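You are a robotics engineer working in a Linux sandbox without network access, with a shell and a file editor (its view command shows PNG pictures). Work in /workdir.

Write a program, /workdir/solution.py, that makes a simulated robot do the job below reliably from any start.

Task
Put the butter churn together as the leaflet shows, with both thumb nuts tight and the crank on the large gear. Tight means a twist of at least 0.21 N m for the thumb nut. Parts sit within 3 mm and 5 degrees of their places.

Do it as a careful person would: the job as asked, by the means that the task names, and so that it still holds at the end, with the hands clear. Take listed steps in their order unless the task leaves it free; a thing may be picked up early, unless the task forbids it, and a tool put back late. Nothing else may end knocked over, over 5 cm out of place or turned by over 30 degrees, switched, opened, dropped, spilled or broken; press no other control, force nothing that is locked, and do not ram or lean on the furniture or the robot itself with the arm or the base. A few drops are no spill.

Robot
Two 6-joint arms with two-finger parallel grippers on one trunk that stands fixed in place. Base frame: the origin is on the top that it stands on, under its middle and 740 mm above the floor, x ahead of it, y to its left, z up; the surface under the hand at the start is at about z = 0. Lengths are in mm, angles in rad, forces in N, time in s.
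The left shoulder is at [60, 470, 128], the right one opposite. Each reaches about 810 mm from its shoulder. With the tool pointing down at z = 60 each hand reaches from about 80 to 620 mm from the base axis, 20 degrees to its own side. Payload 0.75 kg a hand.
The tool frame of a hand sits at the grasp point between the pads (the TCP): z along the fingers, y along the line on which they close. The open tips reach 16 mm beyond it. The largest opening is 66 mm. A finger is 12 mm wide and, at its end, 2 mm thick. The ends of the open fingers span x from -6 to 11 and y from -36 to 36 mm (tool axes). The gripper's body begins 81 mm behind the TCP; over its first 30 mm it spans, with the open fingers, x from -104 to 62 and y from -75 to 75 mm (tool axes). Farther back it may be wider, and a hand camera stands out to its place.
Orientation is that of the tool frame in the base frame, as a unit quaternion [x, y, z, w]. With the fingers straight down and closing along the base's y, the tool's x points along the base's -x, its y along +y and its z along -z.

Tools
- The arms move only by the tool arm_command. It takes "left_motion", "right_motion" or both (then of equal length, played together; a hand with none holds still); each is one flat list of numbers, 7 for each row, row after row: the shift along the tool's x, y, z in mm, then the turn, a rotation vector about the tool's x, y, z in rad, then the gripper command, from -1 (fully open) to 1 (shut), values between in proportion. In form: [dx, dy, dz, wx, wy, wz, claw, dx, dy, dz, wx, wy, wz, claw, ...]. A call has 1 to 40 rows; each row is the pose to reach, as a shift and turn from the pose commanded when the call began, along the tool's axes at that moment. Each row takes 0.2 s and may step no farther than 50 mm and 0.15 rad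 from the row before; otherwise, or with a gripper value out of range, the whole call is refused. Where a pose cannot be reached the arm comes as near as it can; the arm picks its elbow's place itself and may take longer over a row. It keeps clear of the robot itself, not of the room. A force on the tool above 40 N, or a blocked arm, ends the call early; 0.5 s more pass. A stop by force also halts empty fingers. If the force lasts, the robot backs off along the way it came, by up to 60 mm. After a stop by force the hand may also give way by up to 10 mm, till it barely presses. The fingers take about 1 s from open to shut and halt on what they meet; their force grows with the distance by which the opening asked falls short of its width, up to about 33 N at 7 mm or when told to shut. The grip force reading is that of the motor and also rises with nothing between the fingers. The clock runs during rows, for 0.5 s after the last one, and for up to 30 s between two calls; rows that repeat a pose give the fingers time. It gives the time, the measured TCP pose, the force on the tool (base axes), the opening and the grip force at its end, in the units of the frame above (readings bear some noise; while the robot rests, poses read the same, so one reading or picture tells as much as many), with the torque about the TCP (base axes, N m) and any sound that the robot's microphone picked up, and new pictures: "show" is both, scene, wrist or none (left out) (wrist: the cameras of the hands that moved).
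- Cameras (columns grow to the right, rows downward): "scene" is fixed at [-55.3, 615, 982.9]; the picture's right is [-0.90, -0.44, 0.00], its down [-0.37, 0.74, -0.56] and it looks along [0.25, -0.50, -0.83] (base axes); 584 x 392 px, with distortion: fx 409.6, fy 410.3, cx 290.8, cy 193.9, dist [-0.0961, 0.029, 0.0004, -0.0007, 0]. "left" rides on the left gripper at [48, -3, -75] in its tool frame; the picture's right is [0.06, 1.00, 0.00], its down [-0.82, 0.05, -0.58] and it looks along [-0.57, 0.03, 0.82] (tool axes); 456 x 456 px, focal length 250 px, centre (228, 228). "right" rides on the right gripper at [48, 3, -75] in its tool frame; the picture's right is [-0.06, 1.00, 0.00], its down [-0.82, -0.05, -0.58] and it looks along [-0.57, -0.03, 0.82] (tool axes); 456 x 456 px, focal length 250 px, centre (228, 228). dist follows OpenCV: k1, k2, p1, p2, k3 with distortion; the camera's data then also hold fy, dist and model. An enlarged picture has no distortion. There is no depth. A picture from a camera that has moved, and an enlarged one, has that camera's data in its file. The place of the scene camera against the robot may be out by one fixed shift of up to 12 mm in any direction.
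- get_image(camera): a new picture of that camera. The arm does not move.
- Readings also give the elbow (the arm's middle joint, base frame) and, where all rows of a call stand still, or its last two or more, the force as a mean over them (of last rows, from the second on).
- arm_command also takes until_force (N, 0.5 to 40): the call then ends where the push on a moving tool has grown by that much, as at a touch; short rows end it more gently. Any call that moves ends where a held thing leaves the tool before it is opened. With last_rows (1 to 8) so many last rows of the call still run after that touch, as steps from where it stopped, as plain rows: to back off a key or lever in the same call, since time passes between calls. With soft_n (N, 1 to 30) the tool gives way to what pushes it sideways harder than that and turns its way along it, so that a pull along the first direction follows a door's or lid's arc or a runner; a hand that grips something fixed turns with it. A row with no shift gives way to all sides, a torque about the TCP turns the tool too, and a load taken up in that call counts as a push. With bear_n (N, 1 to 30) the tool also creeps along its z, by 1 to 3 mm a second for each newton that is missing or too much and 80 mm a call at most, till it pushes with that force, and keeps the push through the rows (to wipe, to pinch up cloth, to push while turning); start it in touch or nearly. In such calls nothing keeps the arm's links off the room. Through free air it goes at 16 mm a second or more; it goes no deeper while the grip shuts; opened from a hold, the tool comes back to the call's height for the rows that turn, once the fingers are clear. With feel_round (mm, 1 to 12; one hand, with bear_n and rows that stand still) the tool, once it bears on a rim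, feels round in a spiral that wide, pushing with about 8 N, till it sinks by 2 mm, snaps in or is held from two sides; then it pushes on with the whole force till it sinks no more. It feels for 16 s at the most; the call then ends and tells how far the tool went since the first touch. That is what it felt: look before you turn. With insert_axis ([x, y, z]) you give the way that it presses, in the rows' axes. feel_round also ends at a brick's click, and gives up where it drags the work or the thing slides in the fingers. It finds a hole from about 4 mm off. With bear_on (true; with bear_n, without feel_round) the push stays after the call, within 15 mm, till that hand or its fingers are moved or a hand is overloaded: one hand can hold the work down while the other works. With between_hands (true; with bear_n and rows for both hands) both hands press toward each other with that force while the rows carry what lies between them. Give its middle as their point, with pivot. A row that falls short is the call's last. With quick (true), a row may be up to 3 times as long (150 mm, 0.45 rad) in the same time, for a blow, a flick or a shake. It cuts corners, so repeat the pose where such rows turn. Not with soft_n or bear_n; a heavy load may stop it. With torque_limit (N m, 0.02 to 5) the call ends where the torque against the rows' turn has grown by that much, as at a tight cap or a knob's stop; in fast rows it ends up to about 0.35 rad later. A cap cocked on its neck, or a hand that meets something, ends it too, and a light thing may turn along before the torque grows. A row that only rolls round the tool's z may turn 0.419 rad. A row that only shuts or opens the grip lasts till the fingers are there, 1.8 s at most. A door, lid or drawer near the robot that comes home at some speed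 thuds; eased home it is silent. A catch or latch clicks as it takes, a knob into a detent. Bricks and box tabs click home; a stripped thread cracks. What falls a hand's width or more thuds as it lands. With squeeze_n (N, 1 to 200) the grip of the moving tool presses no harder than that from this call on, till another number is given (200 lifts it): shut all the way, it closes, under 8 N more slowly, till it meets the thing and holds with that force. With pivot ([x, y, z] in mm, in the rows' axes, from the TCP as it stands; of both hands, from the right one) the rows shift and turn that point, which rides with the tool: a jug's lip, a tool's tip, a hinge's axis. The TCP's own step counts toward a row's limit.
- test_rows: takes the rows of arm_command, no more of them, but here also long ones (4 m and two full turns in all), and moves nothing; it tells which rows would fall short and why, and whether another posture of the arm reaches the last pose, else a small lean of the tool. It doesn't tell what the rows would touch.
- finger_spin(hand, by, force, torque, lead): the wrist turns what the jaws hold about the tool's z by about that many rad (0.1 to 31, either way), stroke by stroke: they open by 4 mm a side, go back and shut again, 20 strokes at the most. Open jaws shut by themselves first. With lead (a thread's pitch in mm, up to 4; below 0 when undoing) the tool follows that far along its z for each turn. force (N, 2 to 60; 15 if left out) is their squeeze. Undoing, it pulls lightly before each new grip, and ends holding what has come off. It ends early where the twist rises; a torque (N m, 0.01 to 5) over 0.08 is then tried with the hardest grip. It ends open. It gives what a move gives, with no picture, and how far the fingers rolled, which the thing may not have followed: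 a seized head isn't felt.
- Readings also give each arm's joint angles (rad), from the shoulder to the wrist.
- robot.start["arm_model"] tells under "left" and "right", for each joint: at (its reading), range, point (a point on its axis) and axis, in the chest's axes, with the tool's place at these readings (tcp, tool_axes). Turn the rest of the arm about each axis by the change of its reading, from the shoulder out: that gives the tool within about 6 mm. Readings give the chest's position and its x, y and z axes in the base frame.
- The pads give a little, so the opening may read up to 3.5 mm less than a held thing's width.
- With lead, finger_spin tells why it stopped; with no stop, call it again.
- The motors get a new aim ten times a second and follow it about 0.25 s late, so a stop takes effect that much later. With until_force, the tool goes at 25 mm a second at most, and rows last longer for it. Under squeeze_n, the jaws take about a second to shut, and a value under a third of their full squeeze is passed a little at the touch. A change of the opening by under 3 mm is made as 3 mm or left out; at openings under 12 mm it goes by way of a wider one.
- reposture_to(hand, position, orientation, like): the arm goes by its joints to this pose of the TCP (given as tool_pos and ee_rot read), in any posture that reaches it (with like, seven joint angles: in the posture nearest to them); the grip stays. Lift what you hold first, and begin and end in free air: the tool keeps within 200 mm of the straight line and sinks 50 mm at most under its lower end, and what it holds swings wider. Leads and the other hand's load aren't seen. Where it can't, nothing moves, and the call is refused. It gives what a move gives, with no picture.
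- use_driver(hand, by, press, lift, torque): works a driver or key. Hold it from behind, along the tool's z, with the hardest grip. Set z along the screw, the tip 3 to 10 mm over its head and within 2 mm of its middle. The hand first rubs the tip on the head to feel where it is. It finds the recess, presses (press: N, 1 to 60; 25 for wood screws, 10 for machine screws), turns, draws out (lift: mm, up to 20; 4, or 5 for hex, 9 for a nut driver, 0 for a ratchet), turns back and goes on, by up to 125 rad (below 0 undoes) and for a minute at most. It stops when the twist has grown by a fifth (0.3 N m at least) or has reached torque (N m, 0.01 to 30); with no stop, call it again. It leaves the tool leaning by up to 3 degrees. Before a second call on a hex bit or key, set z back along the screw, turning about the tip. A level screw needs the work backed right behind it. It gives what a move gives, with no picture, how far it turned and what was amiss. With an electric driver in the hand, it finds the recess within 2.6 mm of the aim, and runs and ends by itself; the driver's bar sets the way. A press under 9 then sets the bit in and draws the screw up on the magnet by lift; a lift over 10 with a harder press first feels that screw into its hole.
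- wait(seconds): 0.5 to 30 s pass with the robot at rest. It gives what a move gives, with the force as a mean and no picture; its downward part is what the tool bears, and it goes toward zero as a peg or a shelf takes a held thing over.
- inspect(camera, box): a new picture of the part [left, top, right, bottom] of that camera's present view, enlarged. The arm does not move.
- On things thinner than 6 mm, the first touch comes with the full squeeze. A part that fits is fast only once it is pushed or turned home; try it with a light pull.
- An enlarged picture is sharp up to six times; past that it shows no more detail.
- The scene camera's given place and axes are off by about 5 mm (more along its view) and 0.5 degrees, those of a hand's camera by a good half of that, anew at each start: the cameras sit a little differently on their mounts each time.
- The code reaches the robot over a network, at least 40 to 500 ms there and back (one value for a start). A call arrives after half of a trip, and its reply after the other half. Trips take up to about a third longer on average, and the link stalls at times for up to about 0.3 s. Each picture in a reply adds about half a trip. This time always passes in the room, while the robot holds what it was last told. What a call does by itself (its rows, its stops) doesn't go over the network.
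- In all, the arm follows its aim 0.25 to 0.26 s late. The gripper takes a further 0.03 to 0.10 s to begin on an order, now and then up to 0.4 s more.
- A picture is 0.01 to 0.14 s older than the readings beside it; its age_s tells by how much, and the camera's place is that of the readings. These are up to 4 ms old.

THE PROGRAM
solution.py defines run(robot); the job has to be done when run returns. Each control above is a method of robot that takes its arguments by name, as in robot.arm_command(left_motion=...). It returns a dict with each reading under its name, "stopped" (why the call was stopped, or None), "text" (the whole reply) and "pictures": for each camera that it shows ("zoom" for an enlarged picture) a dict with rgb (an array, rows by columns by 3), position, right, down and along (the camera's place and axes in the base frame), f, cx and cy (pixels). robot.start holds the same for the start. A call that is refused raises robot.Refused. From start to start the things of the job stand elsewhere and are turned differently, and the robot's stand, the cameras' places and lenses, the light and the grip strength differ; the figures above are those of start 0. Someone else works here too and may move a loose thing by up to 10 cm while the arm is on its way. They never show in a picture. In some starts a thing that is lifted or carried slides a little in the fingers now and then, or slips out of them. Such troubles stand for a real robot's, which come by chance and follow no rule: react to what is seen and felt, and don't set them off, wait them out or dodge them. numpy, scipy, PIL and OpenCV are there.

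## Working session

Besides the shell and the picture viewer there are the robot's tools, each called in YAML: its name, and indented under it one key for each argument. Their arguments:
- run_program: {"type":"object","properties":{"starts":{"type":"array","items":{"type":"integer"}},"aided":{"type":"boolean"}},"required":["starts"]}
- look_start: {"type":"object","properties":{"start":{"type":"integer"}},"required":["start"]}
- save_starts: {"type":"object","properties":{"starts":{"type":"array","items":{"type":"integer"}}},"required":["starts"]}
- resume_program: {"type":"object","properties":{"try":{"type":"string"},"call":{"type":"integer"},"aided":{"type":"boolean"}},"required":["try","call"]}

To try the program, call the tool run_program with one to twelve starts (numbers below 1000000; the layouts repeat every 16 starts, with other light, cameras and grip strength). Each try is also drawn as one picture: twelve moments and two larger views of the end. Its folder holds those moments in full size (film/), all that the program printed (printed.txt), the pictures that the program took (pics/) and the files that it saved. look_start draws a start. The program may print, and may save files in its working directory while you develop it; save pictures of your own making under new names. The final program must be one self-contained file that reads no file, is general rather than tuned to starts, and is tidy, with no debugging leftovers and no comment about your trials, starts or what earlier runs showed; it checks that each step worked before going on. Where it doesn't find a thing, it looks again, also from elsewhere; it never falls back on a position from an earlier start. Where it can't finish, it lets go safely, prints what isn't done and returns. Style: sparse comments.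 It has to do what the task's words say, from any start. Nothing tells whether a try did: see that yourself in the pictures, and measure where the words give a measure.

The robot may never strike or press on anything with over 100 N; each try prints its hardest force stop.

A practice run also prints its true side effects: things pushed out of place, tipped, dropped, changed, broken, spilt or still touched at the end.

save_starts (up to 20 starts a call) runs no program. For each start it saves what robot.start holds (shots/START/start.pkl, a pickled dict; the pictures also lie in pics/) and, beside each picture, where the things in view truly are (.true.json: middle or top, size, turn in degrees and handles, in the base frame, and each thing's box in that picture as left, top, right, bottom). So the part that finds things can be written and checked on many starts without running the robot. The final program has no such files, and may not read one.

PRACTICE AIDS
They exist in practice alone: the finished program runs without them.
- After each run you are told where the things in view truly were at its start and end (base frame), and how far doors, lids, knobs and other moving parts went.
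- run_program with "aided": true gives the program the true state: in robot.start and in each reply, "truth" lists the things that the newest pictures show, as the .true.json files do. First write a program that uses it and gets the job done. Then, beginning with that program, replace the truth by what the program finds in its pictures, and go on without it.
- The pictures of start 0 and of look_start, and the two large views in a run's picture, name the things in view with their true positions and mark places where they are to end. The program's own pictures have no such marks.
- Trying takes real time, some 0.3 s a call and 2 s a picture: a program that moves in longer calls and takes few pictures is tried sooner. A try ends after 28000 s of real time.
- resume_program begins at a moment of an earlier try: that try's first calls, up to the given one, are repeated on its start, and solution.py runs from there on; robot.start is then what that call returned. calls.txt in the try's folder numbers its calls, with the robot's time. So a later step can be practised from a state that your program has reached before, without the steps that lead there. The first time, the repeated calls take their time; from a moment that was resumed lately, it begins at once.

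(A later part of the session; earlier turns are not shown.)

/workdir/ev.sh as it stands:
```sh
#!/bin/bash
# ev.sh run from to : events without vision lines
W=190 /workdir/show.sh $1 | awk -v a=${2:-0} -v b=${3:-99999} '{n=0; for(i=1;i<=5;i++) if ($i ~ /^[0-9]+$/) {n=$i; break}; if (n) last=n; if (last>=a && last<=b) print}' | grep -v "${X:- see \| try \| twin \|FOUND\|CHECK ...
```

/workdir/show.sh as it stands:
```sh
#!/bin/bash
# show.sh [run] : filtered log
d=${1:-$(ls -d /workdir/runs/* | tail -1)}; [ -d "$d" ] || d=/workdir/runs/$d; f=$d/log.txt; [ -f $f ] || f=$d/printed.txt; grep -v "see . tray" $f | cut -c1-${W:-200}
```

```bash
cd /workdir; cat src/h_handling.py
```

```text
# ---------------------------------------------------------------- picking and placing

ANY_TURN = np.arange(24) * PI / 12


class Hold:
    """Where the fingertips go on a part, and at which turns about the upright they may close."""

    def __init__(self, point, width, turns=ANY_TURN, spare=14.0, pad=2.5, cost=0.0, leans=(0, 12, -12, 24, -24, 36)):
        self.point, self.turns, self.leans = np.array(point, float), turns, np.array(leans) * DEG
        self.width, self.opening, self.pad, self.cost = width, min(width + spare, Arm.WIDEST), pad, cost

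    def grasps(self):
        """Poses of the tool in the part's frame, each after its cost."""
        for lean, yaw in product(self.leans, self.turns):
            R, tips = pointing(yaw, lean), self.point + (0, 0, 5 * abs(np.sin(lean)))
            yield self.cost + 15 * lean ** 2, pose(tips - R @ (self.pad, 0, 16), R)

    def felt(self, arm):
        return max(self.width - 4, 1.5) < arm.width < self.width + 3


class Pinch(Hold):
    """A hold across a part that has tipped over, with the hand leaning toward the part's top."""

    WAISTS = {"dasher": ((0, 0, 85), 11.8), "nut": ((0, 0, 9.5), 27.2), "small gear": ((0, 0, 4.6), 29),
              "large gear": ((0, 0, 4.6), 59), "crank": ((25.6, 0, 28), 20)}

    def __init__(self, part):
        T = part.world()
        self.tilt, up = tilt_of(T), np.arctan2(T[2, 1], T[2, 0])
        turns = ANY_TURN if self.tilt > 165 * DEG else [up]
        super().__init__(*self.WAISTS[part.kind], turns, leans=(0, 12, 24, 32, 38))

    def grasps(self):
        for lean, up in product(self.tilt - self.leans, self.turns):
            for R in (pointing(up, -lean), pointing(up + PI, lean)):
                yield 6 * lean, pose(self.point - R @ (self.pad, 0, 12), R)


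HOLDS = {
    "jar": [Hold((50 * np.cos(a), 50 * np.sin(a), JAR_TOP - 24), 4, (a - PI / 2, a + PI / 2), 22)
            for a in np.arange(16) * PI / 8],
    "dasher": [Hold((0, 0, 103), 11.8, spare=18)],
    "lid": [Hold((66, 0, 7), 36, [PI]), Hold((-66, 0, 7), 36, [0])],
    "nut": [Hold((0, 0, 4), 27.2, ANY_TURN[1::2], pad=0)],
    "small gear": [Hold((0, 0, 12.6), 15.5, ANY_TURN[::6], 17), Hold((0, 0, 12.6), 20.5, ANY_TURN[3::6], 12, cost=2)],
    "large gear": [Hold((0, 0, 11.5), 19)],
    "crank": [Hold((-12, 0, 2), 22, [0])],
}
# Good enough to move a part about the table, but not to fit it.
LOOSE_HOLDS = {"crank": [Hold((25.6, 0, 18), 18, ANY_TURN[2:-1], 18)]}


class Seat:
    """A place for a part: its mating point goes to spot on base, at one of the turns.

    It slides down from the height entry, past rims of (height, thing to aim at or None).
    """

    def __init__(self, base, spot, entry, rims=(), turns=ANY_TURN, mate=np.eye(4)):
        self.base, self.spot, self.mate = base, pose(spot), mate
        self.entry, self.rims, self.turns = entry, rims, turns

    def centre(self):
        return self.base.world() @ self.spot if self.base else self.spot

    def world(self, yaw, lift=0.0):
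        return self.centre() @ flat(0, 0, lift, yaw) @ inv(self.mate)

    def misfit(self, T):
        """Where a part at pose T has its mating point, in the seat's frame."""
        return inv(self.centre()) @ T @ self.mate


class Hands(Search):
    HOVER = 50.0
    SLIDE = np.array([1, 0.2, 1, 0.4 * DEG, 2 * DEG, 0.6 * DEG])
    whim = 0.0

    def placing(self, room, grasp, seat):
        """The easiest turn at which a part held by grasp goes to its seat, and its cost."""
        def cost(yaw):
            above = room.cost(seat.world(yaw, seat.entry + 12) @ grasp, 4)
            return above if above == np.inf else above + room.arm.strain(room.arm.tool.inverse(seat.world(yaw) @ grasp))
        return min((cost(yaw), yaw) for yaw in seat.turns)

    def plan(self, arm, part, seat, holds=None):
        """The cheapest hold and grasp with which one arm takes a part to its seat."""
        holds, options = holds or HOLDS[part.kind] + ([] if seat and seat.base else LOOSE_HOLDS.get(part.kind, [])), []
        room, others = Room(arm, self.things, holds[0].opening), [t for t in self.things if t is not part]
        for hold in holds:
            for cost, grasp in hold.grasps():
                T = part.world() @ grasp
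                cost += room.cost(T) + self.whim * RNG.random()
                if cost < np.inf:
                    options.append((cost + room.cost(raised(T, self.HOVER), 4), hold, grasp))
        best = (np.inf, None, None)
        for cost, hold, grasp in sorted(options, key=lambda o: o[0]):
            if cost + 1 >= best[0]:
                break
            closing = Room(arm, others, hold.opening, stroke=hold.opening - hold.width)
            cost += closing.cost(part.world() @ grasp) - arm.strain(arm.tool.inverse(part.world() @ grasp))
            if seat and cost < best[0]:
                cost += self.placing(Room(arm, self.things, hold.opening, part, inv(grasp)), grasp, seat)[0]
            if cost < best[0]:
                best = (cost, hold, grasp)
        return (*best, arm)

    def best_plan(self, part, seat, holds=None):
        return min((self.plan(arm, part, seat, holds) for arm in self.arms), key=lambda plan: plan[0])

    def seize(self, arm, part, hold, grasp):
        """Bring the open fingers round a thing by sight, and shut them."""
        def over(height):
            return raised(part.world() @ grasp, height)
        arm.grip(hold.opening)
        self.travel(arm, over(self.HOVER))
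        part.loosen(spread(1, 0, 0, 1))
        for other, seen in self.look(arm).items():
            loose = other is not part and other.kind != "stand" and not other.fitted
            if loose and seen is False and self.whim < 2 and self.study(arm, other) is False:
                self.lose(other, "is not where it was")
        spun = inv(self.confirm(arm, part))
        grasp, point = spun @ grasp, apply(spun, hold.point)
        above = min(part.points()[:, 2].max() - apply(over(0), (0, 0, 16))[2] + 6, 30 if part.kind != "dasher" else 48)
        arm.straight(over(above))
        arm.settle(over(above), 1.5)
        if self.study(arm, part) is False:
            self.lose(part, "is not where it was")
        arm.straight(over(2))
        arm.settle(over(0))
        arm.relax()
        arm.grip(0, squeeze_n=200)
        if not hold.felt(arm):
            part.loosen(spread(4, 1, 2, 10))
            raise Trouble("the fingers missed the %s (opening %.1f)" % (part.kind, arm.width))
        return point

    def pick(self, arm, part, hold, grasp, lift=30):
        point = self.seize(arm, part, hold, grasp)
        local = inv(arm.tool.world()) @ part.world()
        local[1, 3] -= apply(local, point)[1]
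        part.put(arm.tool, local, spread(1, 1, 0.8, 3))
        arm.held, arm.hold, part.fitted = part, hold, False
        arm.rise(lift, 8)
        self.gauge(arm)

    def gauge(self, arm):
        """Measure how the part lies in the fingers, where it may have slid; tells whether it was seen."""
        part, cov, fits = arm.held, self.belief.cov, []
        view = self.close_up(arm, apply(part.world(), part.shape.points * 1.15))

        def suppose(slide):
            self.belief.cov = cov.copy()
            part.loosen(self.SLIDE * slide, inv(part.local))
            part.loosen(spread(0, 2 * slide, 0, 0), pose(R=part.world()[:3, :3].T))
        for slide in (0.3, 1, 2, 4, 7) if view else ():
            suppose(slide)
            match = self.match(arm, view, part, 3000)
            if len(match.edges) >= 30 and match.quality >= part.shape.par:
                fits.append((match.quality - 0.005 * slide, slide, match))
            if match.quality > 0.85:
                break
        self.belief.cov = cov
        if fits:
            _, slide, match = max(fits, key=lambda fit: fit[0])
            suppose(max(slide, 2))
            self.belief.update(arm.camera, part, match.seen, match.information)
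        return bool(fits)

    def watch(self, arm, seat, part):
        """Measure a part and the work round its seat in one picture."""
        view = self.close_up(arm, apply(seat.centre(), rod(max(45, part.shape.radius + 15), -10, seat.entry + 25)))
        if arm.held:
            part.loosen(self.SLIDE, inv(part.local))
        work = [t for t in self.things if t is part or t.known and (t.fitted or t.kind == "stand")]
        seen = {t: self.observe(arm, view, t) for t in work}
        if arm.held and seen[part] is False:
            self.gauge(arm)
        return seen

    def offset(self, arm, seat, yaw, q=None):
        """How far the held part's mating point is from its seat: x, y, height and turn."""
        T = seat.misfit(arm.tool.forward(arm.tool.q if q is None else q) @ arm.held.local)
        return np.r_[T[:3, 3], wrap(yaw_of(T) - yaw)]

    def posture(self, arm, seat, yaw, wanted):
        """The joints that give a wanted offset with the waist and the elbow left as they are."""
        q, free = arm.tool.q.copy(), np.eye(6)[[1, 3, 4, 5]]
        for _ in range(3):
            now = self.offset(arm, seat, yaw, q)
            rates = np.array([self.offset(arm, seat, yaw, q + 1e-4 * joint) - now for joint in free]) * 1e4
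            q += np.linalg.solve(rates.T, wanted - now) @ free
        return q

    def aim(self, arm, seat, yaw, wanted, within=0.4):
        """Nudge the wrist till a dip of the shoulder alone would give the wanted offset."""
        off_axis = norm((arm.held.local @ seat.mate)[:2, 3])
        levers = np.array([0, 0, 0, 200, 200, np.hypot(0.5 * arm.held.shape.radius, off_axis)])
        for _ in range(9):
            q = self.posture(arm, seat, yaw, wanted)
            miss = (q - arm.tool.q) * levers
            if norm(miss) < within:
                break
            arm.follow([np.where(abs(miss) > within / 2, q, arm.tool.q)])

    def dip(self, arm, seat, yaw, height):
        q = arm.tool.q.copy()
        q[1] = self.posture(arm, seat, yaw, (0, 0, height, 0))[1]
        arm.follow([q], 2, False)
        return self.offset(arm, seat, yaw)[2]

    def scrub(self, arm, seat, yaw, height, radius):
        """Rub the part round a small circle while the shoulder bears down toward height."""
        now, shoulder = self.offset(arm, seat, yaw), self.posture(arm, seat, yaw, (0, 0, height, 0))[1]
        circle = polygon(radius, 10) + [(radius, 0), (0, 0)]
        path = np.array([self.posture(arm, seat, yaw, now + (*aside, 0, 0)) for aside in circle])
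        path[:, 1] = shoulder
        arm.follow(path, 0.9, False)
        return self.offset(arm, seat, yaw)[2]

    def engage(self, arm, seat, yaw, level, guide=None):
        """Peck and rub lightly, ever farther round, till the part slips past the rim at level."""
        touch, past = level, max(level - 2.5, 2.5)
        for k, aside in enumerate([(0, 0)] * 2 + polygon(1.3, 3) + polygon(-2.2, 5)):
            for lift in (3.5, 6, 9):
                if self.offset(arm, seat, yaw)[2] < touch + 1.2:
                    self.dip(arm, seat, yaw, touch + lift)
            if k:
                self.watch(arm, seat, arm.held)
            centre = apply(inv(seat.centre()) @ guide.world(), (0, 0, guide.shape.height))[:2] if guide else (0, 0)
            turned = (0, 0, 1, -1)[k % 4] * 4 * DEG * (arm.held.shape.radius < 50)
            self.aim(arm, seat, yaw, (*np.add(centre, aside), level, turned))
            touch = self.dip(arm, seat, yaw, level - 5)
            if touch >= past:
                touch = self.scrub(arm, seat, yaw, level - 5, 1.5 if k == 1 else 1)
            if touch < past:
                return
        raise Trouble("the %s does not go in" % arm.held.kind)

    def lower(self, arm, seat, yaw):
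        """Let the part down in steps till something bears it, and tell at which height."""
        height = self.offset(arm, seat, yaw)[2]
        while True:
            goal = max(height - max(6, 0.6 * height), -2.5)
            arm.straight(seat.world(yaw, goal) @ inv(arm.held.local), max(3, height / 8), goal > 3 and not seat.rims)
            self.watch(arm, seat, arm.held)
            height = self.offset(arm, seat, yaw)[2]
            if height > goal + 2.5 or goal < 0:
                return height

    def check_stand(self, arm):
        stand = self.thing("stand")
        stand.loosen(spread(2, 0, 0, 0.7))
        seen = self.look(arm)
        if seen[stand] is False and not any(hit for t, hit in seen.items() if t.fitted):
            self.lose(stand, "is not where it was")

    def approach(self, arm, seat):
        """Carry the part to just above its seat; gives the turn at which it is to go in."""
        part, room = arm.held, self.room(arm)
        cost, yaw = self.placing(room, inv(part.local), seat)
        if cost == np.inf:
            raise Trouble("the %s cannot reach its place in this grip" % part.kind)

        def over(lift):
            return seat.world(yaw, seat.entry + lift) @ inv(part.local)
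        # The part hides its seat, so that is first seen from a little way off.
        inward = (arm.linkage.shoulder - over(0)[:3, 3]) * (1, 1, 0)
        peeks = [pose(over(0)[:3, 0] * (-35, -35, 0)) @ over(18)]
        if part.shape.radius > 50:
            peeks = [pose(share * inward) @ over(lift) for lift in (55, 35) for share in (0, 0.02, 0.04)]
        peek = [T for T in peeks if seat.base and room.cost(T, 6) < np.inf]
        self.travel(arm, peek[0] if peek else over(15))
        if not self.gauge(arm) and seat.base:
            raise Trouble("the %s has shifted in the fingers" % part.kind)
        if seat.base:
            self.check_stand(arm)
        else:
            self.look(arm)
        if peek:
            self.watch(arm, seat, part)
            arm.straight(over(12))
        arm.straight(over(4), 6)
        arm.settle(over(4), 1.5)
        self.watch(arm, seat, part)
        return yaw

    def place(self, arm, seat):
        part, stand = arm.held, self.thing("stand")
        yaw = self.approach(arm, seat)
        for level, guide in seat.rims:
            self.engage(arm, seat, yaw, level, guide)
        for _ in range(3):
            height = self.lower(arm, seat, yaw)
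            if height < 3.2 or not seat.base:
                break
            self.engage(arm, seat, yaw, height)
        else:
            raise Trouble("the %s does not go down" % part.kind)
        # A seat without a rim does not centre its part.
        for _ in range(3 if seat.base and not seat.rims else 0):
            if norm(self.offset(arm, seat, yaw)[:2]) > 0.7:
                self.engage(arm, seat, yaw, 1.5)
                self.watch(arm, seat, part)
        self.release(arm, stand if seat.base else None)

    def release(self, arm, base):
        part, hold = arm.held, arm.hold
        arm.relax()
        arm.held = None
        part.put(base, inv(base.world()) @ part.world() if base else part.world(), spread(1, 1.5, 1.5, 3))
        part.fitted = base is not None
        arm.grip(hold.opening)
        arm.rise(min(part.shape.height - hold.point[2], 42) + 18)

    def table_seats(self, part, arms, lie=np.eye(4)):
        """Bare places on the table with the turns at which a part has room there, the handiest first."""
        places = np.mgrid[140:440:30, -330:460:30].reshape(2, -1).T
        far = np.max([abs(norm(places - arm.linkage.shoulder[:2], axis=1) - 350) for arm in arms], axis=0)
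        hulls = [planes(other.points()[:, :2]) for other in self.things if other.known and other is not part]
        for place in places[np.argsort(far + 0.5 * abs(places[:, 0] - 240))]:
            outlines = (apply(flat(*place, 0, yaw) @ lie, part.shape.points)[:, :2] for yaw in ANY_TURN)
            roomy = [all((points @ h[:, :2].T + h[:, 2]).min(0).max() > 18 for h in hulls) for points in outlines]
            if any(roomy):
                yield Seat(None, (*place, 0), 12, turns=ANY_TURN[roomy], mate=inv(lie))

    def set_down(self, arm):
        """Put the held part on the table, as nearly upright as the hand can lean."""
        part, room, grasp = arm.held, self.room(arm), inv(arm.held.local)
        hand = Room(arm, [t for t in self.things if t is not part], arm.hold.opening)
        axis = np.cross((0, 0, 1), grasp[:3, 2])
        for tilt in np.arange(0, PI - tilt_of(grasp) + 0.01, 6 * DEG):
            lie = part.shape.resting(turn(axis * tilt / (norm(axis) + 1e-9)))
            for seat in islice(self.table_seats(part, [arm], lie), 20):
                seat.turns = [yaw for yaw in seat.turns if hand.cost(seat.world(yaw) @ grasp) < 3.5]
                if seat.turns and self.placing(room, grasp, seat)[0] < 5:
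                    self.place(arm, seat)
                    return part.forget()
        raise Trouble("there is no room to set the %s down" % part.kind)

    def let_down(self, arm):
        """Lower the held part where it is till something bears it, and let go."""
        sunk = np.inf
        while sunk > 3:
            here = arm.tool.world()
            arm.straight(raised(here, -10), 3, False)
            sunk = here[2, 3] - arm.tool.world()[2, 3]
        self.release(arm, None)

    def right(self, part):
        """Turn a part that has tipped over toward upright, and find it again."""
        if part.kind not in Pinch.WAISTS:
            raise Halt("the %s has tipped over" % part.kind)
        cost, hold, grasp, arm = self.best_plan(part, None, [Pinch(part)])
        if cost == np.inf:
            raise Trouble("the %s has tipped over where it cannot be taken hold of" % part.kind)
        self.pick(arm, part, hold, grasp)
        self.set_down(arm)
        self.locate(part)

    def relay(self, part, seat):
        """The cheapest plan that puts a part down where the arm nearest to its seat can take it, and that place."""
        taker = min(self.arms, key=lambda arm: norm(arm.linkage.shoulder - seat.centre()[:3, 3]))
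        giver = self.best_plan(part, None)[3]
        best, lying = (np.inf, None, None), (part.parent, part.local)
        for k, rest in enumerate(islice(self.table_seats(part, (giver, taker)), 30)):
            if k > 3 and best[0] < np.inf:
                break
            cost, hold, grasp, _ = plan = self.plan(giver, part, rest)
            if cost < best[0]:
                yaw = self.placing(Room(giver, self.things, hold.opening, part, inv(grasp)), grasp, rest)[1]
                part.parent, part.local = None, rest.world(yaw)
                cost += self.plan(taker, part, seat)[0]
                part.parent, part.local = lying
                rest.turns = [turn for turn in rest.turns if abs(wrap(turn - yaw)) < 0.3]
                best = min(best, (cost, plan, rest), key=lambda b: b[0])
        return best
```

```bash
cd /workdir; cat src/i_churn.py src/z_run.py; cat dev/main.py
```

```text
# ---------------------------------------------------------------- the job

class Churn(Hands):
    LID_Z = SHOULDER_Z - SPIGOT - 0.3
    NUT_DOWN, NUT_START, PITCH = LID_Z + LID_TOP, 154.5, 1.25
    SWING, FACET, TIGHT, AWKWARD = 7 * PI / 8, PI / 4, 0.34, 9.3

    def __init__(self, robot):
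        super().__init__(robot)
        self.stand, self.lid, self.dasher, self.jar, *self.nuts, self.small, self.large, self.crank = self.things[:9]
        self.posts = [-POST_X, POST_X]

    # Bringing a part to its seat.

    def route_of(self, part, seat):
        """A plan, and the place on the table where it is to end if it does not lead to the seat."""
        plan = self.best_plan(part, seat)
        if plan[0] > self.AWKWARD:
            cost, first, rest = self.relay(part, seat)
            if cost < plan[0]:
                return first, rest
        if plan[0] == np.inf:
            raise Trouble("the %s cannot be taken hold of" % part.kind)
        return plan, None

    def fetch(self, part, seat):
        """Pick a part up, after righting it or putting it within reach if need be; gives the arm that holds it."""
        for _ in range(5):
            if tilt_of(part.world()) > 35 * DEG:
                self.right(part)
                continue
            (_, hold, grasp, arm), rest = self.route_of(part, seat)
            self.pick(arm, part, hold, grasp, max(seat.entry + 12 if part.fitted else 0, 30))
            if rest is None:
                return arm
            self.place(arm, rest)
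            self.look(arm)
        raise Trouble("the %s cannot be brought within reach" % part.kind)

    def sits(self, arm, part, seat):
        """Look whether a part that has been let go is in its seat."""
        for doubt in (0, 3, 6):
            if doubt:
                part.loosen(spread(doubt, doubt, doubt, 2 * doubt))
                T = self.vantage(arm, seat.centre()[:3, 3], 200 + part.shape.radius, 15 * DEG, RNG.uniform(-PI, PI))
                if T is not None:
                    self.travel(arm, T)
            if self.watch(arm, seat, part)[part]:
                misfit = seat.misfit(part.world())
                if norm(misfit[:2, 3]) < 2.5 and abs(misfit[2, 3]) < 2.8 and tilt_of(misfit) < 4 * DEG:
                    return True
                if doubt:
                    return False
        self.lose(part, "is not in its place")

    def empty_hands(self):
        for arm in self.arms:
            if arm.held:
                self.set_down(arm)

    def preview(self, part, seat):
        """Study a seat with an empty hand, since the part will hide it."""
        for arm in sorted(self.arms, key=lambda arm: norm(arm.linkage.shoulder - part.world()[:3, 3])):
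            T = self.vantage(arm, seat.centre()[:3, 3], 170 + part.shape.radius + max(seat.entry - 20, 0), 15 * DEG)
            if T is not None:
                self.travel(arm, T)
                self.check_stand(arm)
                if seat.base in (self.dasher, self.large):
                    seat.base.loosen(spread(0.3, 0, 0, 12))
                view = self.close_up(arm, apply(seat.centre(), rod(35 + part.shape.radius, 0, 20)))
                if self.observe(arm, view, seat.base, 3000) is not None:
                    self.orient(arm, view, seat.base)
                    self.observe(arm, view, seat.base)
                return

    def fit(self, part, seat_of):
        """One go at a part; True once it is seen to sit."""
        self.find_missing()
        self.empty_hands()
        self.find_missing()
        self.preview(part, seat_of())
        seat = seat_of()
        arm = self.fetch(part, seat)
        self.place(arm, seat)
        return self.sits(arm, part, seat)

    # The seats.

    def jar_seat(self):
        depth = BASE_Z - RECESS_Z
        return Seat(self.stand, (0, 0, RECESS_Z), depth, [(depth - 0.3, None)])

    def dasher_seat(self):
        return Seat(self.stand, (0, 0, RECESS_Z + JAR_FLOOR), JAR_TOP - JAR_FLOOR)

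    def lid_seat(self):
        shaft = RECESS_Z + JAR_FLOOR + DASHER_TOP - self.LID_Z
        rims = [(shaft - 1.5, self.dasher), (STUD_Z - self.LID_Z - SPIGOT - 1.5, None)]
        return Seat(self.stand, (0, 0, self.LID_Z), shaft, rims, (0, PI))

    def nut_seat(self, post):
        entry = STUD_Z - self.NUT_START
        return Seat(self.stand, (post, 0, self.NUT_START), entry, [(entry - 1, None)])

    def small_seat(self):
        height = self.NUT_DOWN - RECESS_Z - JAR_FLOOR
        entry = DASHER_TOP - height
        return Seat(self.dasher, (0, 0, height), entry, [(entry - 0.5, None)], np.arange(4) * PI / 2)

    def large_seat(self):
        phase = (PI - yaw_of(inv(self.lid.world()) @ self.small.world()) * SMALL_TEETH) / LARGE_TEETH
        entry, meshing = PIN_TOP - LID_TOP, phase + np.arange(LARGE_TEETH) * 2 * PI / LARGE_TEETH
        return Seat(self.lid, (0, PIN_Y, LID_TOP), entry, [(entry - 0.5, None)], meshing)

    def crank_seat(self):
        return Seat(self.large, (0, 0, HUB_TOP), 13.6, [(13, None)], np.arange(4) * PI / 2, flat(CRANK_HOLE, 0, 0))

    # The thumb nuts.

    def spare_reach(self, arm, post):
        T = pose(apply(self.stand.world(), (post, 0, self.NUT_START + 32)) - arm.tool.errors[9:12], pointing(0))
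        return arm.linkage.stretch(T)

    def screwing_arm(self, post):
        return max(self.arms, key=lambda arm: self.spare_reach(arm, post))

    def draw_near(self, k):
        """If no hand can stand upright over a stud, take that end of the stand a little nearer."""
        self.find_missing()
        nut, post = self.nuts[k], self.posts[k]
        arm = self.screwing_arm(post)
        spare = self.spare_reach(arm, post)
        if spare > (4 if nut.fitted else 7):
            return True
        way = (arm.linkage.shoulder - apply(self.stand.world(), (post, 0, 0))) * (1, 1, 0)
        handle, holds = (nut, None) if nut.fitted else (self.stand, [Hold((post, 0, self.NUT_DOWN + 4), 8, spare=18)])
        cost, hold, grasp, _ = self.plan(arm, handle, None, holds)
        if cost == np.inf:
            raise Trouble("a post is out of reach")
        self.seize(arm, handle, hold, grasp)
        start = arm.tool.world()
        goal = pose(way / norm(way) * min(1.1 * (14 - spare), 24)) @ start
        for T in (raised(start, 8), raised(goal, 8), goal):
            arm.straight(T, 2, False)
        arm.relax()
        arm.grip(hold.opening)
        x, y, _ = (arm.tool.world() - start)[:3, 3] @ self.stand.world()[:3, :3]
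        self.stand.local = self.stand.local @ flat(post + x, y, 0, np.sign(post) * y / 160) @ flat(-post, 0, 0)
        self.stand.loosen(spread(4, 0, 0, 3), pose((post, 0, 0)))
        arm.rise(40)
        self.check_stand(arm)
        return False

    def straddle(self, arm, nut, angle):
        """Stand the open fingers upright round the nut, with the wrist rolled to angle."""
        arm.roll(angle, 0.4)
        for doubt in (1, 0.3):
            self.stand.loosen(spread(doubt, 0, 0, doubt))
            nut.loosen(spread(0, 0.4 * doubt, 0, 8 * doubt))
            if not any(self.watch(arm, self.nut_seat(nut.local[0, 3]), nut).values()):
                self.lose(self.stand, "is not where it was")
            if doubt == 1:
                upright = pointing(yaw_of(arm.tool.world() @ pose(R=rot_y(PI))))
                arm.settle(pose(apply(nut.world(), (0, 0, 21)), upright), 0.8)

    def tighten(self, arm):
        """Turn on in small steps with the hardest grip; gives the greatest twist."""
        arm.grip(0, squeeze_n=200)
        peak = 0.0
        for _ in range(28):
            if peak < self.TIGHT and arm.roll(arm.command[5] + 0.04, 0.02):
                peak = max(peak, arm.twist())
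        arm.roll(arm.tool.q[5] + arm.sag[5], 0.1)
        return peak

    def screw(self, k):
        """Run a nut down its stud stroke by stroke, and tighten it."""
        if not self.draw_near(k) or not (self.nuts[k].fitted or self.fit_nut(k)):
            return False
        nut, post = self.nuts[k], self.posts[k]
        arm, hold = self.screwing_arm(post), Hold((0, 0, 5), 27, spare=11, pad=0, leans=[0])
        arm.grip(hold.opening)
        room = self.room(arm)
        T = min((nut.world() @ grasp for _, grasp in hold.grasps()),
                key=lambda T: room.cost(T) + norm(arm.tool.inverse(T) - arm.tool.q))
        self.travel(arm, raised(T, 18))
        self.look(arm)
        self.watch(arm, self.nut_seat(post), nut)
        nut.put(self.stand, flat(post, 0, nut.local[2, 3], yaw_of(nut.local)), spread(0.2, 1, 0.5, 5))
        arm.settle(pose(apply(nut.world(), (0, 0, 34)), T[:3, :3]), 1.5)
        arm.straight(pose(apply(nut.world(), (0, 0, 21)), T[:3, :3]), 5)
        snug = False
        for _ in range(16):
            self.straddle(arm, nut, wrap(arm.tool.q[5], self.FACET) - self.FACET if snug else -self.SWING)
            left, start = nut.local[2, 3] - self.NUT_DOWN, arm.tool.q[5]
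            if snug:
                twist = self.tighten(arm)
                done, snug = twist > 0.29 and left < 2, twist > 0.15
            else:
                arm.grip(0, squeeze_n=20)
                done, snug = False, not arm.roll(self.SWING, 0.2 if left > 2.5 else 0.12, torque_limit=0.1)
            turned = arm.tool.q[5] - start
            nut.local = nut.local @ flat(0, 0, -self.PITCH * turned / (2 * PI), -turned)
            arm.grip(hold.opening)
            if done:
                arm.rise(30)
                arm.zero()
                return True
        raise Trouble("the nut does not come tight")

    # The steps.

    def begin(self):
        for arm in self.arms:
            self.park(arm)
        self.survey(self.things)
        self.things = [thing for thing in self.things if thing.known or thing.kind != "tray"]
        return True

    def fit_lid(self):
        if not self.fit(self.lid, self.lid_seat):
            return False
        shaft = flat(*self.lid.local[:2, 3], RECESS_Z + JAR_FLOOR, yaw_of(self.dasher.local))
        self.dasher.put(self.stand, shaft, spread(0.5, 0.5, 0.1, 4))
        self.posts.sort(key=lambda x: apply(self.stand.world(), (x, 0, 0))[1])
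        self.nuts.sort(key=lambda nut: nut.world()[1, 3])
        return True

    def fit_nut(self, k):
        return self.fit(self.nuts[k], partial(self.nut_seat, self.posts[k]))

    def steps(self):
        yield "find the parts", self.begin
        yield "put the jar in the stand", partial(self.fit, self.jar, self.jar_seat)
        yield "put the dasher in the jar", partial(self.fit, self.dasher, self.dasher_seat)
        yield "put the lid on", self.fit_lid
        for k, which in enumerate(("first", "second")):
            yield "reach the %s stud" % which, partial(self.draw_near, k)
            yield "put on the %s thumb nut" % which, partial(self.fit_nut, k)
            yield "tighten the %s thumb nut" % which, partial(self.screw, k)
        yield "put on the small gear", partial(self.fit, self.small, self.small_seat)
        yield "put on the large gear", partial(self.fit, self.large, self.large_seat)
        yield "put on the crank", partial(self.fit, self.crank, self.crank_seat)

    def recover(self):
        """After a mishap: find out what the hands still hold, and bring them clear."""
        for arm in self.arms:
            if arm.held and arm.width < 1.5:
                arm.held.forget()
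                arm.held = None
            if arm.held or arm.tool.world()[2, 3] < 300:
                arm.relax()
                if not arm.held and arm.opening == 0:
                    arm.grip(min(arm.width + 14, arm.WIDEST))
                arm.rise(40)

    def persist(self, name, attempt, goes=8):
        """Try a step till it is seen to have worked, each time a little differently."""
        mishap = False
        for go in range(goes):
            self.whim = min(go, 2)
            try:
                if mishap:
                    self.recover()
                mishap = False
                if attempt():
                    return
            except (Trouble, ValueError, self.robot.Refused) as trouble:
                print("Could not yet %s: %s" % (name, trouble))
                mishap = True
        raise Halt("no try worked")

    def withdraw(self):
        """Set down whatever is still held, and bring both hands clear."""
        self.recover()
        if self.whim < 2:
            self.empty_hands()
        for arm in self.arms:
            if arm.held:
                self.let_down(arm)
            self.park(arm)
        return True


def run(robot):
    churn = Churn(robot)
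    steps = list(churn.steps())
    try:
        while steps:
            churn.persist(*steps[0])
            del steps[0]
    except Halt as halt:
        print("Stopped, as %s. Not done: %s." % (halt, "; ".join(name for name, _ in steps)))
    try:
        churn.persist("withdraw", churn.withdraw, 4)
    except Halt:
        print("The hands could not be brought to rest.")
    if not steps:
        print("The churn is assembled.")
RESUME = None
KEYS = 'survey jar dasher lid reach0 nut0 screw0 reach1 nut1 screw1 smallgear largegear crank'.split()
def run(robot):
    try:
        go(robot)
    except Exception:
        import traceback; print(traceback.format_exc()); _print('FAILED', TROUBLES, traceback.format_exc()[-300:])
        _pk.dump(DUMP, open('matches.pkl', 'wb'))
def go(robot):
    if RESUME:
        B = restore(robot, '/workdir/runs/%s/ck_%s.pkl' % RESUME); skip = RESUME[1]
    else:
        B = Churn(Logged(robot)); skip = None
    for key, (name, step) in zip(KEYS, B.steps()):
        if skip:
            if key == skip: skip = None
            continue
        print('=== STEP', name, B.robot.n)
        B.persist(name, step)
        checkpoint(B, key)
        if key == globals().get('STOP'): return
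    B.persist('withdraw', B.withdraw, 4)
    _print('DONE', B.robot.n, 'calls, clock', B.robot.last['clock'], 'troubles', TROUBLES)
```

```bash
cd /workdir; X='>> ' C=170 ./ev.sh 051_start101 77 200 | grep -v " see l \(nut\|lid\|small\|large\)" | tail -70; cat dev/hooks.py | head -150
```

```text
  !! STOP 101 stopped in row 11 (left hand): the force on the tool passed its limit at 40 N (the readings are from after the stop); the commanded pose is now the measured
  ## TROUBLE the left arm was stopped: stopped in row 11 (left hand): the force on the tool passed its limit at 40 N (the readings are from after the stop); the commanded
Could not yet put the jar in the stand: the left arm was stopped: stopped in row 11 (left hand): the force on the tool passed its limit at 40 N (the readings are from aft
    106 see l jar f278 n339 q0.36 m0.41 [-1.53  1.23 -0.83] [0.26 0.23 0.46]
    106 see l jar f278 n346 q0.78 m0.65 [ 8.57 -6.21 -1.07] [-3.17 -4.86 -3.26]
    106 see l jar f278 n351 q0.72 m0.63 [ 9.28 -7.46 -0.03] [-3.95 -5.17 -1.26]
    106 see l jar f278 n349 q0.79 m0.62 [ 8.72 -6.24 -1.13] [-3.43 -4.73  3.05]
    106 see l jar f278 n338 q0.33 m0.36 [ 0.03 -0.04  0.12] [-0.18 -0.38  1.03]
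  [gauge] 106 True w 3.7 in hand (34.6 34.9 113.0 | -12.4 11.8 yaw -44.3)
    107 see l stand f250 n59 q0.68 m0.00 [ 0.09 -0.46  0.64] [-0.06 -0.06 -0.01]
    107 see l jar f250 n340 q0.77 m0.62 [0.04 0.05 0.01] [ 0.03 -0.1   1.92]
    110 see l stand f350 n50 q0.52 m0.00 [-0.73 -0.36 -0.61] [ 0.03  0.04 -0.03]
    110 see l jar f350 n348 q0.77 m0.66 [0.11 0.2  0.03] [ 0.08 -0.11 -1.51]
  [approach] 110 (-0.3 1.0 14.9 | -0.1 -0.1 yaw 14.8) want yaw 15
    112 see l jar f368 n350 q0.76 m0.64 [ 0.37 -0.07 -0.17] [ 0.01 -0.15  2.51]
    114 see l jar f361 n350 q0.75 m0.62 [ 0.36 -1.42  0.8 ] [-0.72 -0.22 -3.01]
  [lower] 114 (1.1 -2.0 1.0 | -0.7 0.6 yaw 15.2)
    121 see l stand f250 n232 q0.93 m0.40 [-0.28  0.5  -0.86] [0.06 0.08 0.02]
    122 examine jar f493 n700 q0.86 (200.6 150.0 -0.9 | 0.3 -0.5 yaw 7.8)
  122 FOUND jar (200.6 150.0 -0.9 | 0.3 -0.5 yaw 7.8)
    125 see l stand f250 n481 q0.95 m0.69 [-0.03  0.3   0.1 ] [ 0.07 -0.03  0.13]
    126 see l stand f371 n513 q0.95 m0.69 [-0.1   0.09 -0.09] [ 0.02 -0.06  0.05]
    126 see l stand f371 n513 q0.95 m0.69 [-0.02  0.03 -0.05] [ 0.01 -0.05  0.04]
  [plan] 126 left jar cost 6.5 lean 24 yaw -15
  [plan] 126 right jar cost 6.5 lean 24 yaw 53
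    130 see l stand f250 n81 q0.84 m0.00 [-0.09  0.07 -0.26] [-0.02  0.02  0.  ]
    130 see l dasher f250 n73 q1.00 m0.65 [-0.27  0.65 -0.28] [0.01 0.05 0.1 ]
    130 see l jar f250 n469 q0.85 m0.56 [ 1.82 -1.26  0.25] [-0.47 -0.44  3.53]
    131 see l jar f382 n536 q0.86 m0.63 [ 0.63 -1.15 -0.08] [-0.39 -0.23 -1.83]
    133 see l jar f374 n442 q0.78 m0.56 [-0.95  0.73 -0.32] [0.18 0.3  1.75]
  [seize] 138 w 4.4 gf 33.8 off [-0.71  0.48  0.82  0.27 -0.25  0.15]
    140 see l jar f281 n346 q0.84 m0.60 [-1.32 -0.43  0.89] [-1.13 -0.48 -2.43]
    140 see l jar f281 n345 q0.86 m0.59 [-1.38 -0.43  0.92] [-1.13 -0.47 -2.88]
  [gauge] 140 True w 4.4 in hand (18.0 45.8 113.2 | -21.3 8.1 yaw -22.6)
    145 see l jar f278 n340 q0.60 m0.47 [1.54 0.35 0.8 ] [ 0.04 -0.87  4.04]
    145 see l jar f278 n339 q0.78 m0.66 [ 3.47 -1.09 -2.33] [-0.72 -1.99  0.01]
    145 see l jar f278 n341 q0.78 m0.67 [ 3.42 -1.15 -2.4 ] [-0.71 -1.96 -1.47]
    145 see l jar f278 n348 q0.70 m0.64 [ 3.85 -1.75 -3.28] [-0.81 -1.93  3.92]
    145 see l jar f278 n343 q0.53 m0.47 [0.67 0.09 0.28] [ 0.02 -0.37 -0.18]
  [gauge] 145 True w 3.9 in hand (18.5 45.5 115.6 | -19.4 7.4 yaw -22.5)
    146 see l stand f250 n341 q0.85 m0.44 [ 0.03 -0.21  0.06] [ 0.09  0.03 -0.23]
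    146 see l jar f250 n326 q0.73 m0.66 [0.07 0.09 0.01] [ 0.03 -0.04  0.03]
    147 see l stand f417 n472 q0.85 m0.49 [ 0.03 -0.08 -0.28] [ 0.06 -0.01  0.04]
    147 see l jar f417 n393 q0.73 m0.68 [ 0.14 -0.01 -0.03] [ 0.   -0.06 -1.27]
  !! STOP 152 stopped in row 3 (left hand): the force on the tool passed its limit at 40 N (the readings are from after the stop); the commanded pose is now the measured 
  ## TROUBLE the left arm was stopped: stopped in row 3 (left hand): the force on the tool passed its limit at 40 N (the readings are from after the stop); the commanded 
Could not yet put the jar in the stand: the left arm was stopped: stopped in row 3 (left hand): the force on the tool passed its limit at 40 N (the readings are from afte
  !! STOP 155 stopped in row 5 (left hand): the force on the tool passed its limit at 40 N (the readings are from after the stop); the commanded pose is now the measured 
  ## TROUBLE the left arm was stopped: stopped in row 5 (left hand): the force on the tool passed its limit at 40 N (the readings are from after the stop); the commanded 
Could not yet put the jar in the stand: the left arm was stopped: stopped in row 5 (left hand): the force on the tool passed its limit at 40 N (the readings are from afte
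  !! STOP 157 stopped in row 5 (left hand): the force on the tool passed its limit at 40 N (the readings are from after the stop); the commanded pose is now the measured 
  ## TROUBLE the left arm was stopped: stopped in row 5 (left hand): the force on the tool passed its limit at 40 N (the readings are from after the stop); the commanded 
Could not yet put the jar in the stand: the left arm was stopped: stopped in row 5 (left hand): the force on the tool passed its limit at 40 N (the readings are from afte
  !! STOP 159 stopped in row 6 (left hand): the force on the tool passed its limit at 40 N (the readings are from after the stop); the commanded pose is now the measured 
  ## TROUBLE the left arm was stopped: stopped in row 6 (left hand): the force on the tool passed its limit at 40 N (the readings are from after the stop); the commanded 
Could not yet put the jar in the stand: the left arm was stopped: stopped in row 6 (left hand): the force on the tool passed its limit at 40 N (the readings are from afte
  !! STOP 162 stopped in row 4 (left hand): the force on the tool passed its limit at 40 N (the readings are from after the stop); the commanded pose is now the measured 
  ## TROUBLE the left arm was stopped: stopped in row 4 (left hand): the force on the tool passed its limit at 40 N (the readings are from after the stop); the commanded 
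Could not yet put the jar in the stand: the left arm was stopped: stopped in row 4 (left hand): the force on the tool passed its limit at 40 N (the readings are from afte
Traceback (most recent call last):
  File "solution.py", line 2209, in run
    go(robot)
    ~~^^^^^^^
  File "solution.py", line 2223, in go
    B.persist(name, step)
    ~~~~~~~~~^^^^^^^^^^^^
  File "solution.py", line 2042, in persist
    raise Halt("no try worked")
churn.Halt: no try worked



# ================= dev hooks
import pickle as _pk, time as _tm, os as _os
_print = print
_log = [None]
def print(*a, **k):
    if _log[0] is None: _log[0] = open('log.txt', 'w', buffering=1)
    _print(*a, file=_log[0], **k)
np.set_printoptions(precision=2, suppress=True, linewidth=170)
NAMES={'churn stand':'stand','churn jar':'jar','churn dasher':'dasher','churn lid':'lid','small gear':'small gear','large gear':'large gear','churn crank':'crank','thumb nut':'nut','grey prep tray':'tray','teal prep tray':'tray'}
class Logged:
    def __init__(s, robot, n=0):
        s.r = robot; s.start = robot.start; s.Refused = robot.Refused; s.n = n; s.truth = {}; s.note(robot.start); s.last = robot.start
    def note(s, o):
        for t in o.get('truth') or []:
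            if t['name'] in NAMES:
                key = t['name'] + (str(t['centre'][1] > 100) if t['name'] == 'thumb nut' else '')
                s.truth[key] = t
    def __getattr__(s, name):
        f = getattr(s.r, name)
        def g(**kw):
            s.n += 1
            out = f(**kw); s.note(out); s.last = out
            if out.get('stopped'): print('  !! STOP', s.n, out['stopped'])
            extra = [l for l in out['text'].split('\n') if not l.startswith(('clock', 'left_', 'right_', 'chest', 'left joints', 'right joints', 'truth')) and 'times; it has' not in l]
            if extra and name not in ('get_image', 'inspect'): print('  >>', s.n, name, ' | '.join(extra)[:500])
            return out
        return g
    def __getstate__(s): return {}
    def __setstate__(s, d): pass
def P6(T):
    if T[2, 2] < 0.8: return '(%.1f %.1f %.1f | TILT %.0f toward %.0f)' % (*T[:3, 3], tilt_of(T) / DEG, np.arctan2(T[1, 2], T[0, 2]) / DEG)
    return '(%.1f %.1f %.1f | %.1f %.1f yaw %.1f)' % (*T[:3, 3], *np.degrees(T[:2, 2]), np.degrees(yaw_of(T)))
DRAW = True
_cnt = [0]
_match0 = Bench.match
def _match(self, arm, view, thing, tries):
    m = _match0(self, arm, view, thing, tries)
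    if len(m.edges) >= 30:
        d = step_of(inv(m.guess) @ m.T)
        print('    %d see %s %s f%d n%d q%.2f m%.2f' % (self.robot.n, arm.side[0], thing.kind, view.f, len(m.edges), m.quality, m.crown), d[:3], np.degrees(d[3:]))
        overlay(self, view, m)
        DUMP.append((thing.kind, m.T, m.quality, view.f, int(view.rgb.sum()), self.robot.n, arm.side, thing.parent is arm.tool, thing.fitted, m.edges))
    return m
DUMP = []
def overlay(self, view, m):
    if not hasattr(view, 'ov'): view.ov = cv2.resize(view.rgb, None, fx=2, fy=2, interpolation=cv2.INTER_CUBIC); view.n = self.robot.n
    for u in view.pixels(apply(m.T, m.edges[:, :3])):
        cv2.circle(view.ov, (int(u[0] * 32 + 8), int(u[1] * 32 + 8)), 14, (0, 255, 0) if m.quality > .55 else (255, 0, 255), -1, cv2.LINE_AA, 4)
    cv2.imwrite('ov%04d.jpg' % view.n, view.ov[..., ::-1], [1, 88])
Bench.match = _match
import sys as _sys, types as _ty
def _module():
    m = _ty.ModuleType('churn'); _sys.modules['churn'] = m
    for k, v in list(globals().items()):
        if isinstance(v, type) and v.__module__ in (__name__, 'churn'): v.__module__ = 'churn'; setattr(m, k, v)
def checkpoint(obj, name):
    _module(); _pk.dump(MOVES, open('moves.pkl', 'wb'))
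    _pk.dump((obj, obj.robot.n), open('ck_%s.pkl' % name, 'wb')); print('== CHECKPOINT', name, 'call', obj.robot.n)
def restore(robot, path):
    _module()
    obj, n = _pk.load(open(path, 'rb')); r = Logged(robot, n); obj.robot = r
    for a in obj.arms: a.robot = r; a.__dict__.setdefault('friction', np.ones(6))
    for t in obj.things: t.shape = SHAPES[t.kind]; t.__dict__.setdefault('strayed', False)
    return obj
def seed_truth(B):
    for key, t in B.robot.truth.items():
        if key in B.seeded: continue
        th = next(x for x in B.things if x.kind == NAMES[t['name']] and not x.known); B.seeded[key] = th
        z = 4 if th.kind not in ('stand', 'tray') and t['foot_top_z'][0] > 2 else 0
        big = th.kind in ('stand', 'tray')
        th.put(None, flat(*t['centre'][:2], z, t['yaw'] * DEG), spread(1, .1 if big else .5, .03 if big else .5, 1)); th.known = True
MOVES = []
_follow0 = Arm.follow
def _follow(self, path, pace=28.0, learn=True):
    q0, c0, s0 = self.tool.q.copy(), self.command.copy(), self.sag.copy()
    r = _follow0(self, path, pace, learn)
    MOVES.append((self.side, self.robot.n, q0, c0, s0, np.array(path[-1]), self.command.copy(), self.tool.q.copy(), learn, self.held.kind if self.held else None, self.friction.copy(), self.reply[self.side + '_force'], self.reply[self.side + '_torque']))
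    if VERBOSE: print('      %d want' % self.robot.n, ((path[-1] - q0) * 1000).round(0), 'miss', ((self.tool.q - path[-1]) * 1000).round(1), 'e', ((self.command - self.tool.q) * 1000).round(0))
    return r
VERBOSE = False
Arm.follow = _follow
_dip0 = Hands.dip
def _dip(self, arm, seat, yaw, height):
    o = self.offset(arm, seat, yaw); r = _dip0(self, arm, seat, yaw, height); n = self.offset(arm, seat, yaw)
    print('    %d dip to %.1f from' % (self.robot.n, height), o * (1, 1, 1, 57.3), 'got', n * (1, 1, 1, 57.3), )
    return r
Hands.dip = _dip
_trial0 = Search.trial
def _trial(self, arm, view, thing, T, slack, *a):
    m = _trial0(self, arm, view, thing, T, slack, *a)
    if TRIES and view.f > 260 and (slack > 1 and m.quality > .45): print('      %d try %s f%d n%d q%.2f c%.2f' % (self.robot.n, thing.kind, view.f, len(m.edges), m.quality, m.crown), P6(arm.camera.world() @ m.T))
    return m
Search.trial = _trial
_twin0 = Search.best_twin
def _twin(self, arm, view, thing, T):
    m = _twin0(self, arm, view, thing, T)
    if TRIES: print('      %d twin %s q%.2f c%.2f' % (self.robot.n, thing.kind, m.quality, m.crown), P6(arm.camera.world() @ m.T))
    return m
Search.best_twin = _twin
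_spot0 = Search.spot
def _spot(self, arm, view, thing):
    r = _spot0(self, arm, view, thing)
    if r: print('  %d FOUND %s' % (self.robot.n, thing.kind), P6(thing.world()))
    return r
Search.spot = _spot
def errors(B):
    out = []
    for t in B.things:
        tr = [x for x in B.robot.truth.values() if NAMES[x['name']] == t.kind]
        if not t.known or not tr: out.append('%s %s' % (t.kind, 'MISSING' if not t.known else '?')); continue
        W = t.world(); x = min(tr, key=lambda x: norm(W[:2, 3] - x['centre'][:2]))
        out.append('%s %.0f/%.0f' % (t.kind[:5], norm(W[:2, 3] - x['centre'][:2]), wrap(yaw_of(W) / DEG - x['yaw'], t.shape.period / DEG or 1)))
    return ' '.join(out)
TROUBLES = []
_tinit = Trouble.__init__
def _ti(self, *a):
    _tinit(self, *a); TROUBLES.append(a[0][:60]); print('  ## TROUBLE', *a)
Trouble.__init__ = _ti
def trace(cls, name, fmt):
    f = getattr(cls, name)
    def g(self, *a, **k):
        r = f(self, *a, **k); print('  [%s] %d' % (name, self.robot.n), fmt(self, r, *a)); return r
    setattr(cls, name, g)
trace(Hands, 'plan', lambda s, r, arm, part, *a: '%s %s cost %.1f' % (arm.side, part.kind, r[0]) + (' lean %.0f yaw %.0f' % (180 - tilt_of(r[2]) / DEG, yaw_of(part.world() @ r[2] @ pose(R=rot_y(PI))) / DEG) if r[1] else ''))
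trace(Hands, 'seize', lambda s, r, arm, part, hold, grasp: 'w %.1f gf %.1f' % (arm.width, arm.reply[arm.side + '_grip_force']) + ' off %s' % (step_of(inv(part.world() @ grasp) @ arm.tool.world()) * (1, 1, 1, 57, 57, 57)))
trace(Hands, 'gauge', lambda s, r, arm: '%s w %.1f in hand %s' % (r, arm.width, P6(inv(arm.held.local) @ pose(R=rot_y(PI)))))
trace(Hands, 'lower', lambda s, r, arm, seat, yaw: P6(seat.misfit(arm.held.world())))
trace(Hands, 'approach', lambda s, r, arm, seat: P6(seat.misfit(arm.held.world())) + ' want yaw %.0f' % (r / DEG))
trace(Churn, 'sits', lambda s, r, arm, part, seat: '%s %s %s' % (part.kind, r, P6(seat.misfit(part.world()))))
trace(Churn, 'tighten', lambda s, r, arm: 'peak %.2f w %.1f' % (r, arm.width))
trace(Hands, 'scrub', lambda s, r, arm, seat, yaw, h, rad: 'r %.1f %s' % (rad, s.offset(arm, seat, yaw) * (1, 1, 1, 57.3)))
TRIES = False
_examine0 = Search.examine
def _examine(self, arm, zoom, thing, guesses):
    m = _examine0(self, arm, zoom, thing, guesses); overlay(self, zoom, m)
    print('    %d examine %s f%d n%d q%.2f' % (self.robot.n, thing.kind, zoom.f, len(m.edges), m.quality), P6(arm.camera.world() @ m.T))
    if thing.strayed: _pk.dump((self, arm.side, zoom.rgb, zoom.f, zoom.centre, self.things.index(thing), guesses), open('ex%04d.pkl' % self.robot.n, 'wb')) if _module() is None else 0
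    return m
Search.examine = _examine
_route0 = Room.route
def _route(self, goal):
    t0 = _tm.process_time()
    try:
        r = _route0(self, goal)
    except Trouble:
        _module(); _pk.dump((self, goal), open('route%04d.pkl' % self.arm.robot.n, 'wb')); raise
    if _tm.process_time() - t0 > 3: print('  slow route %.1f s' % (_tm.process_time() - t0), len(r)); _module(); _pk.dump((self, goal), open('slow%04d.pkl' % self.arm.robot.n, 'wb'))
    return r
```

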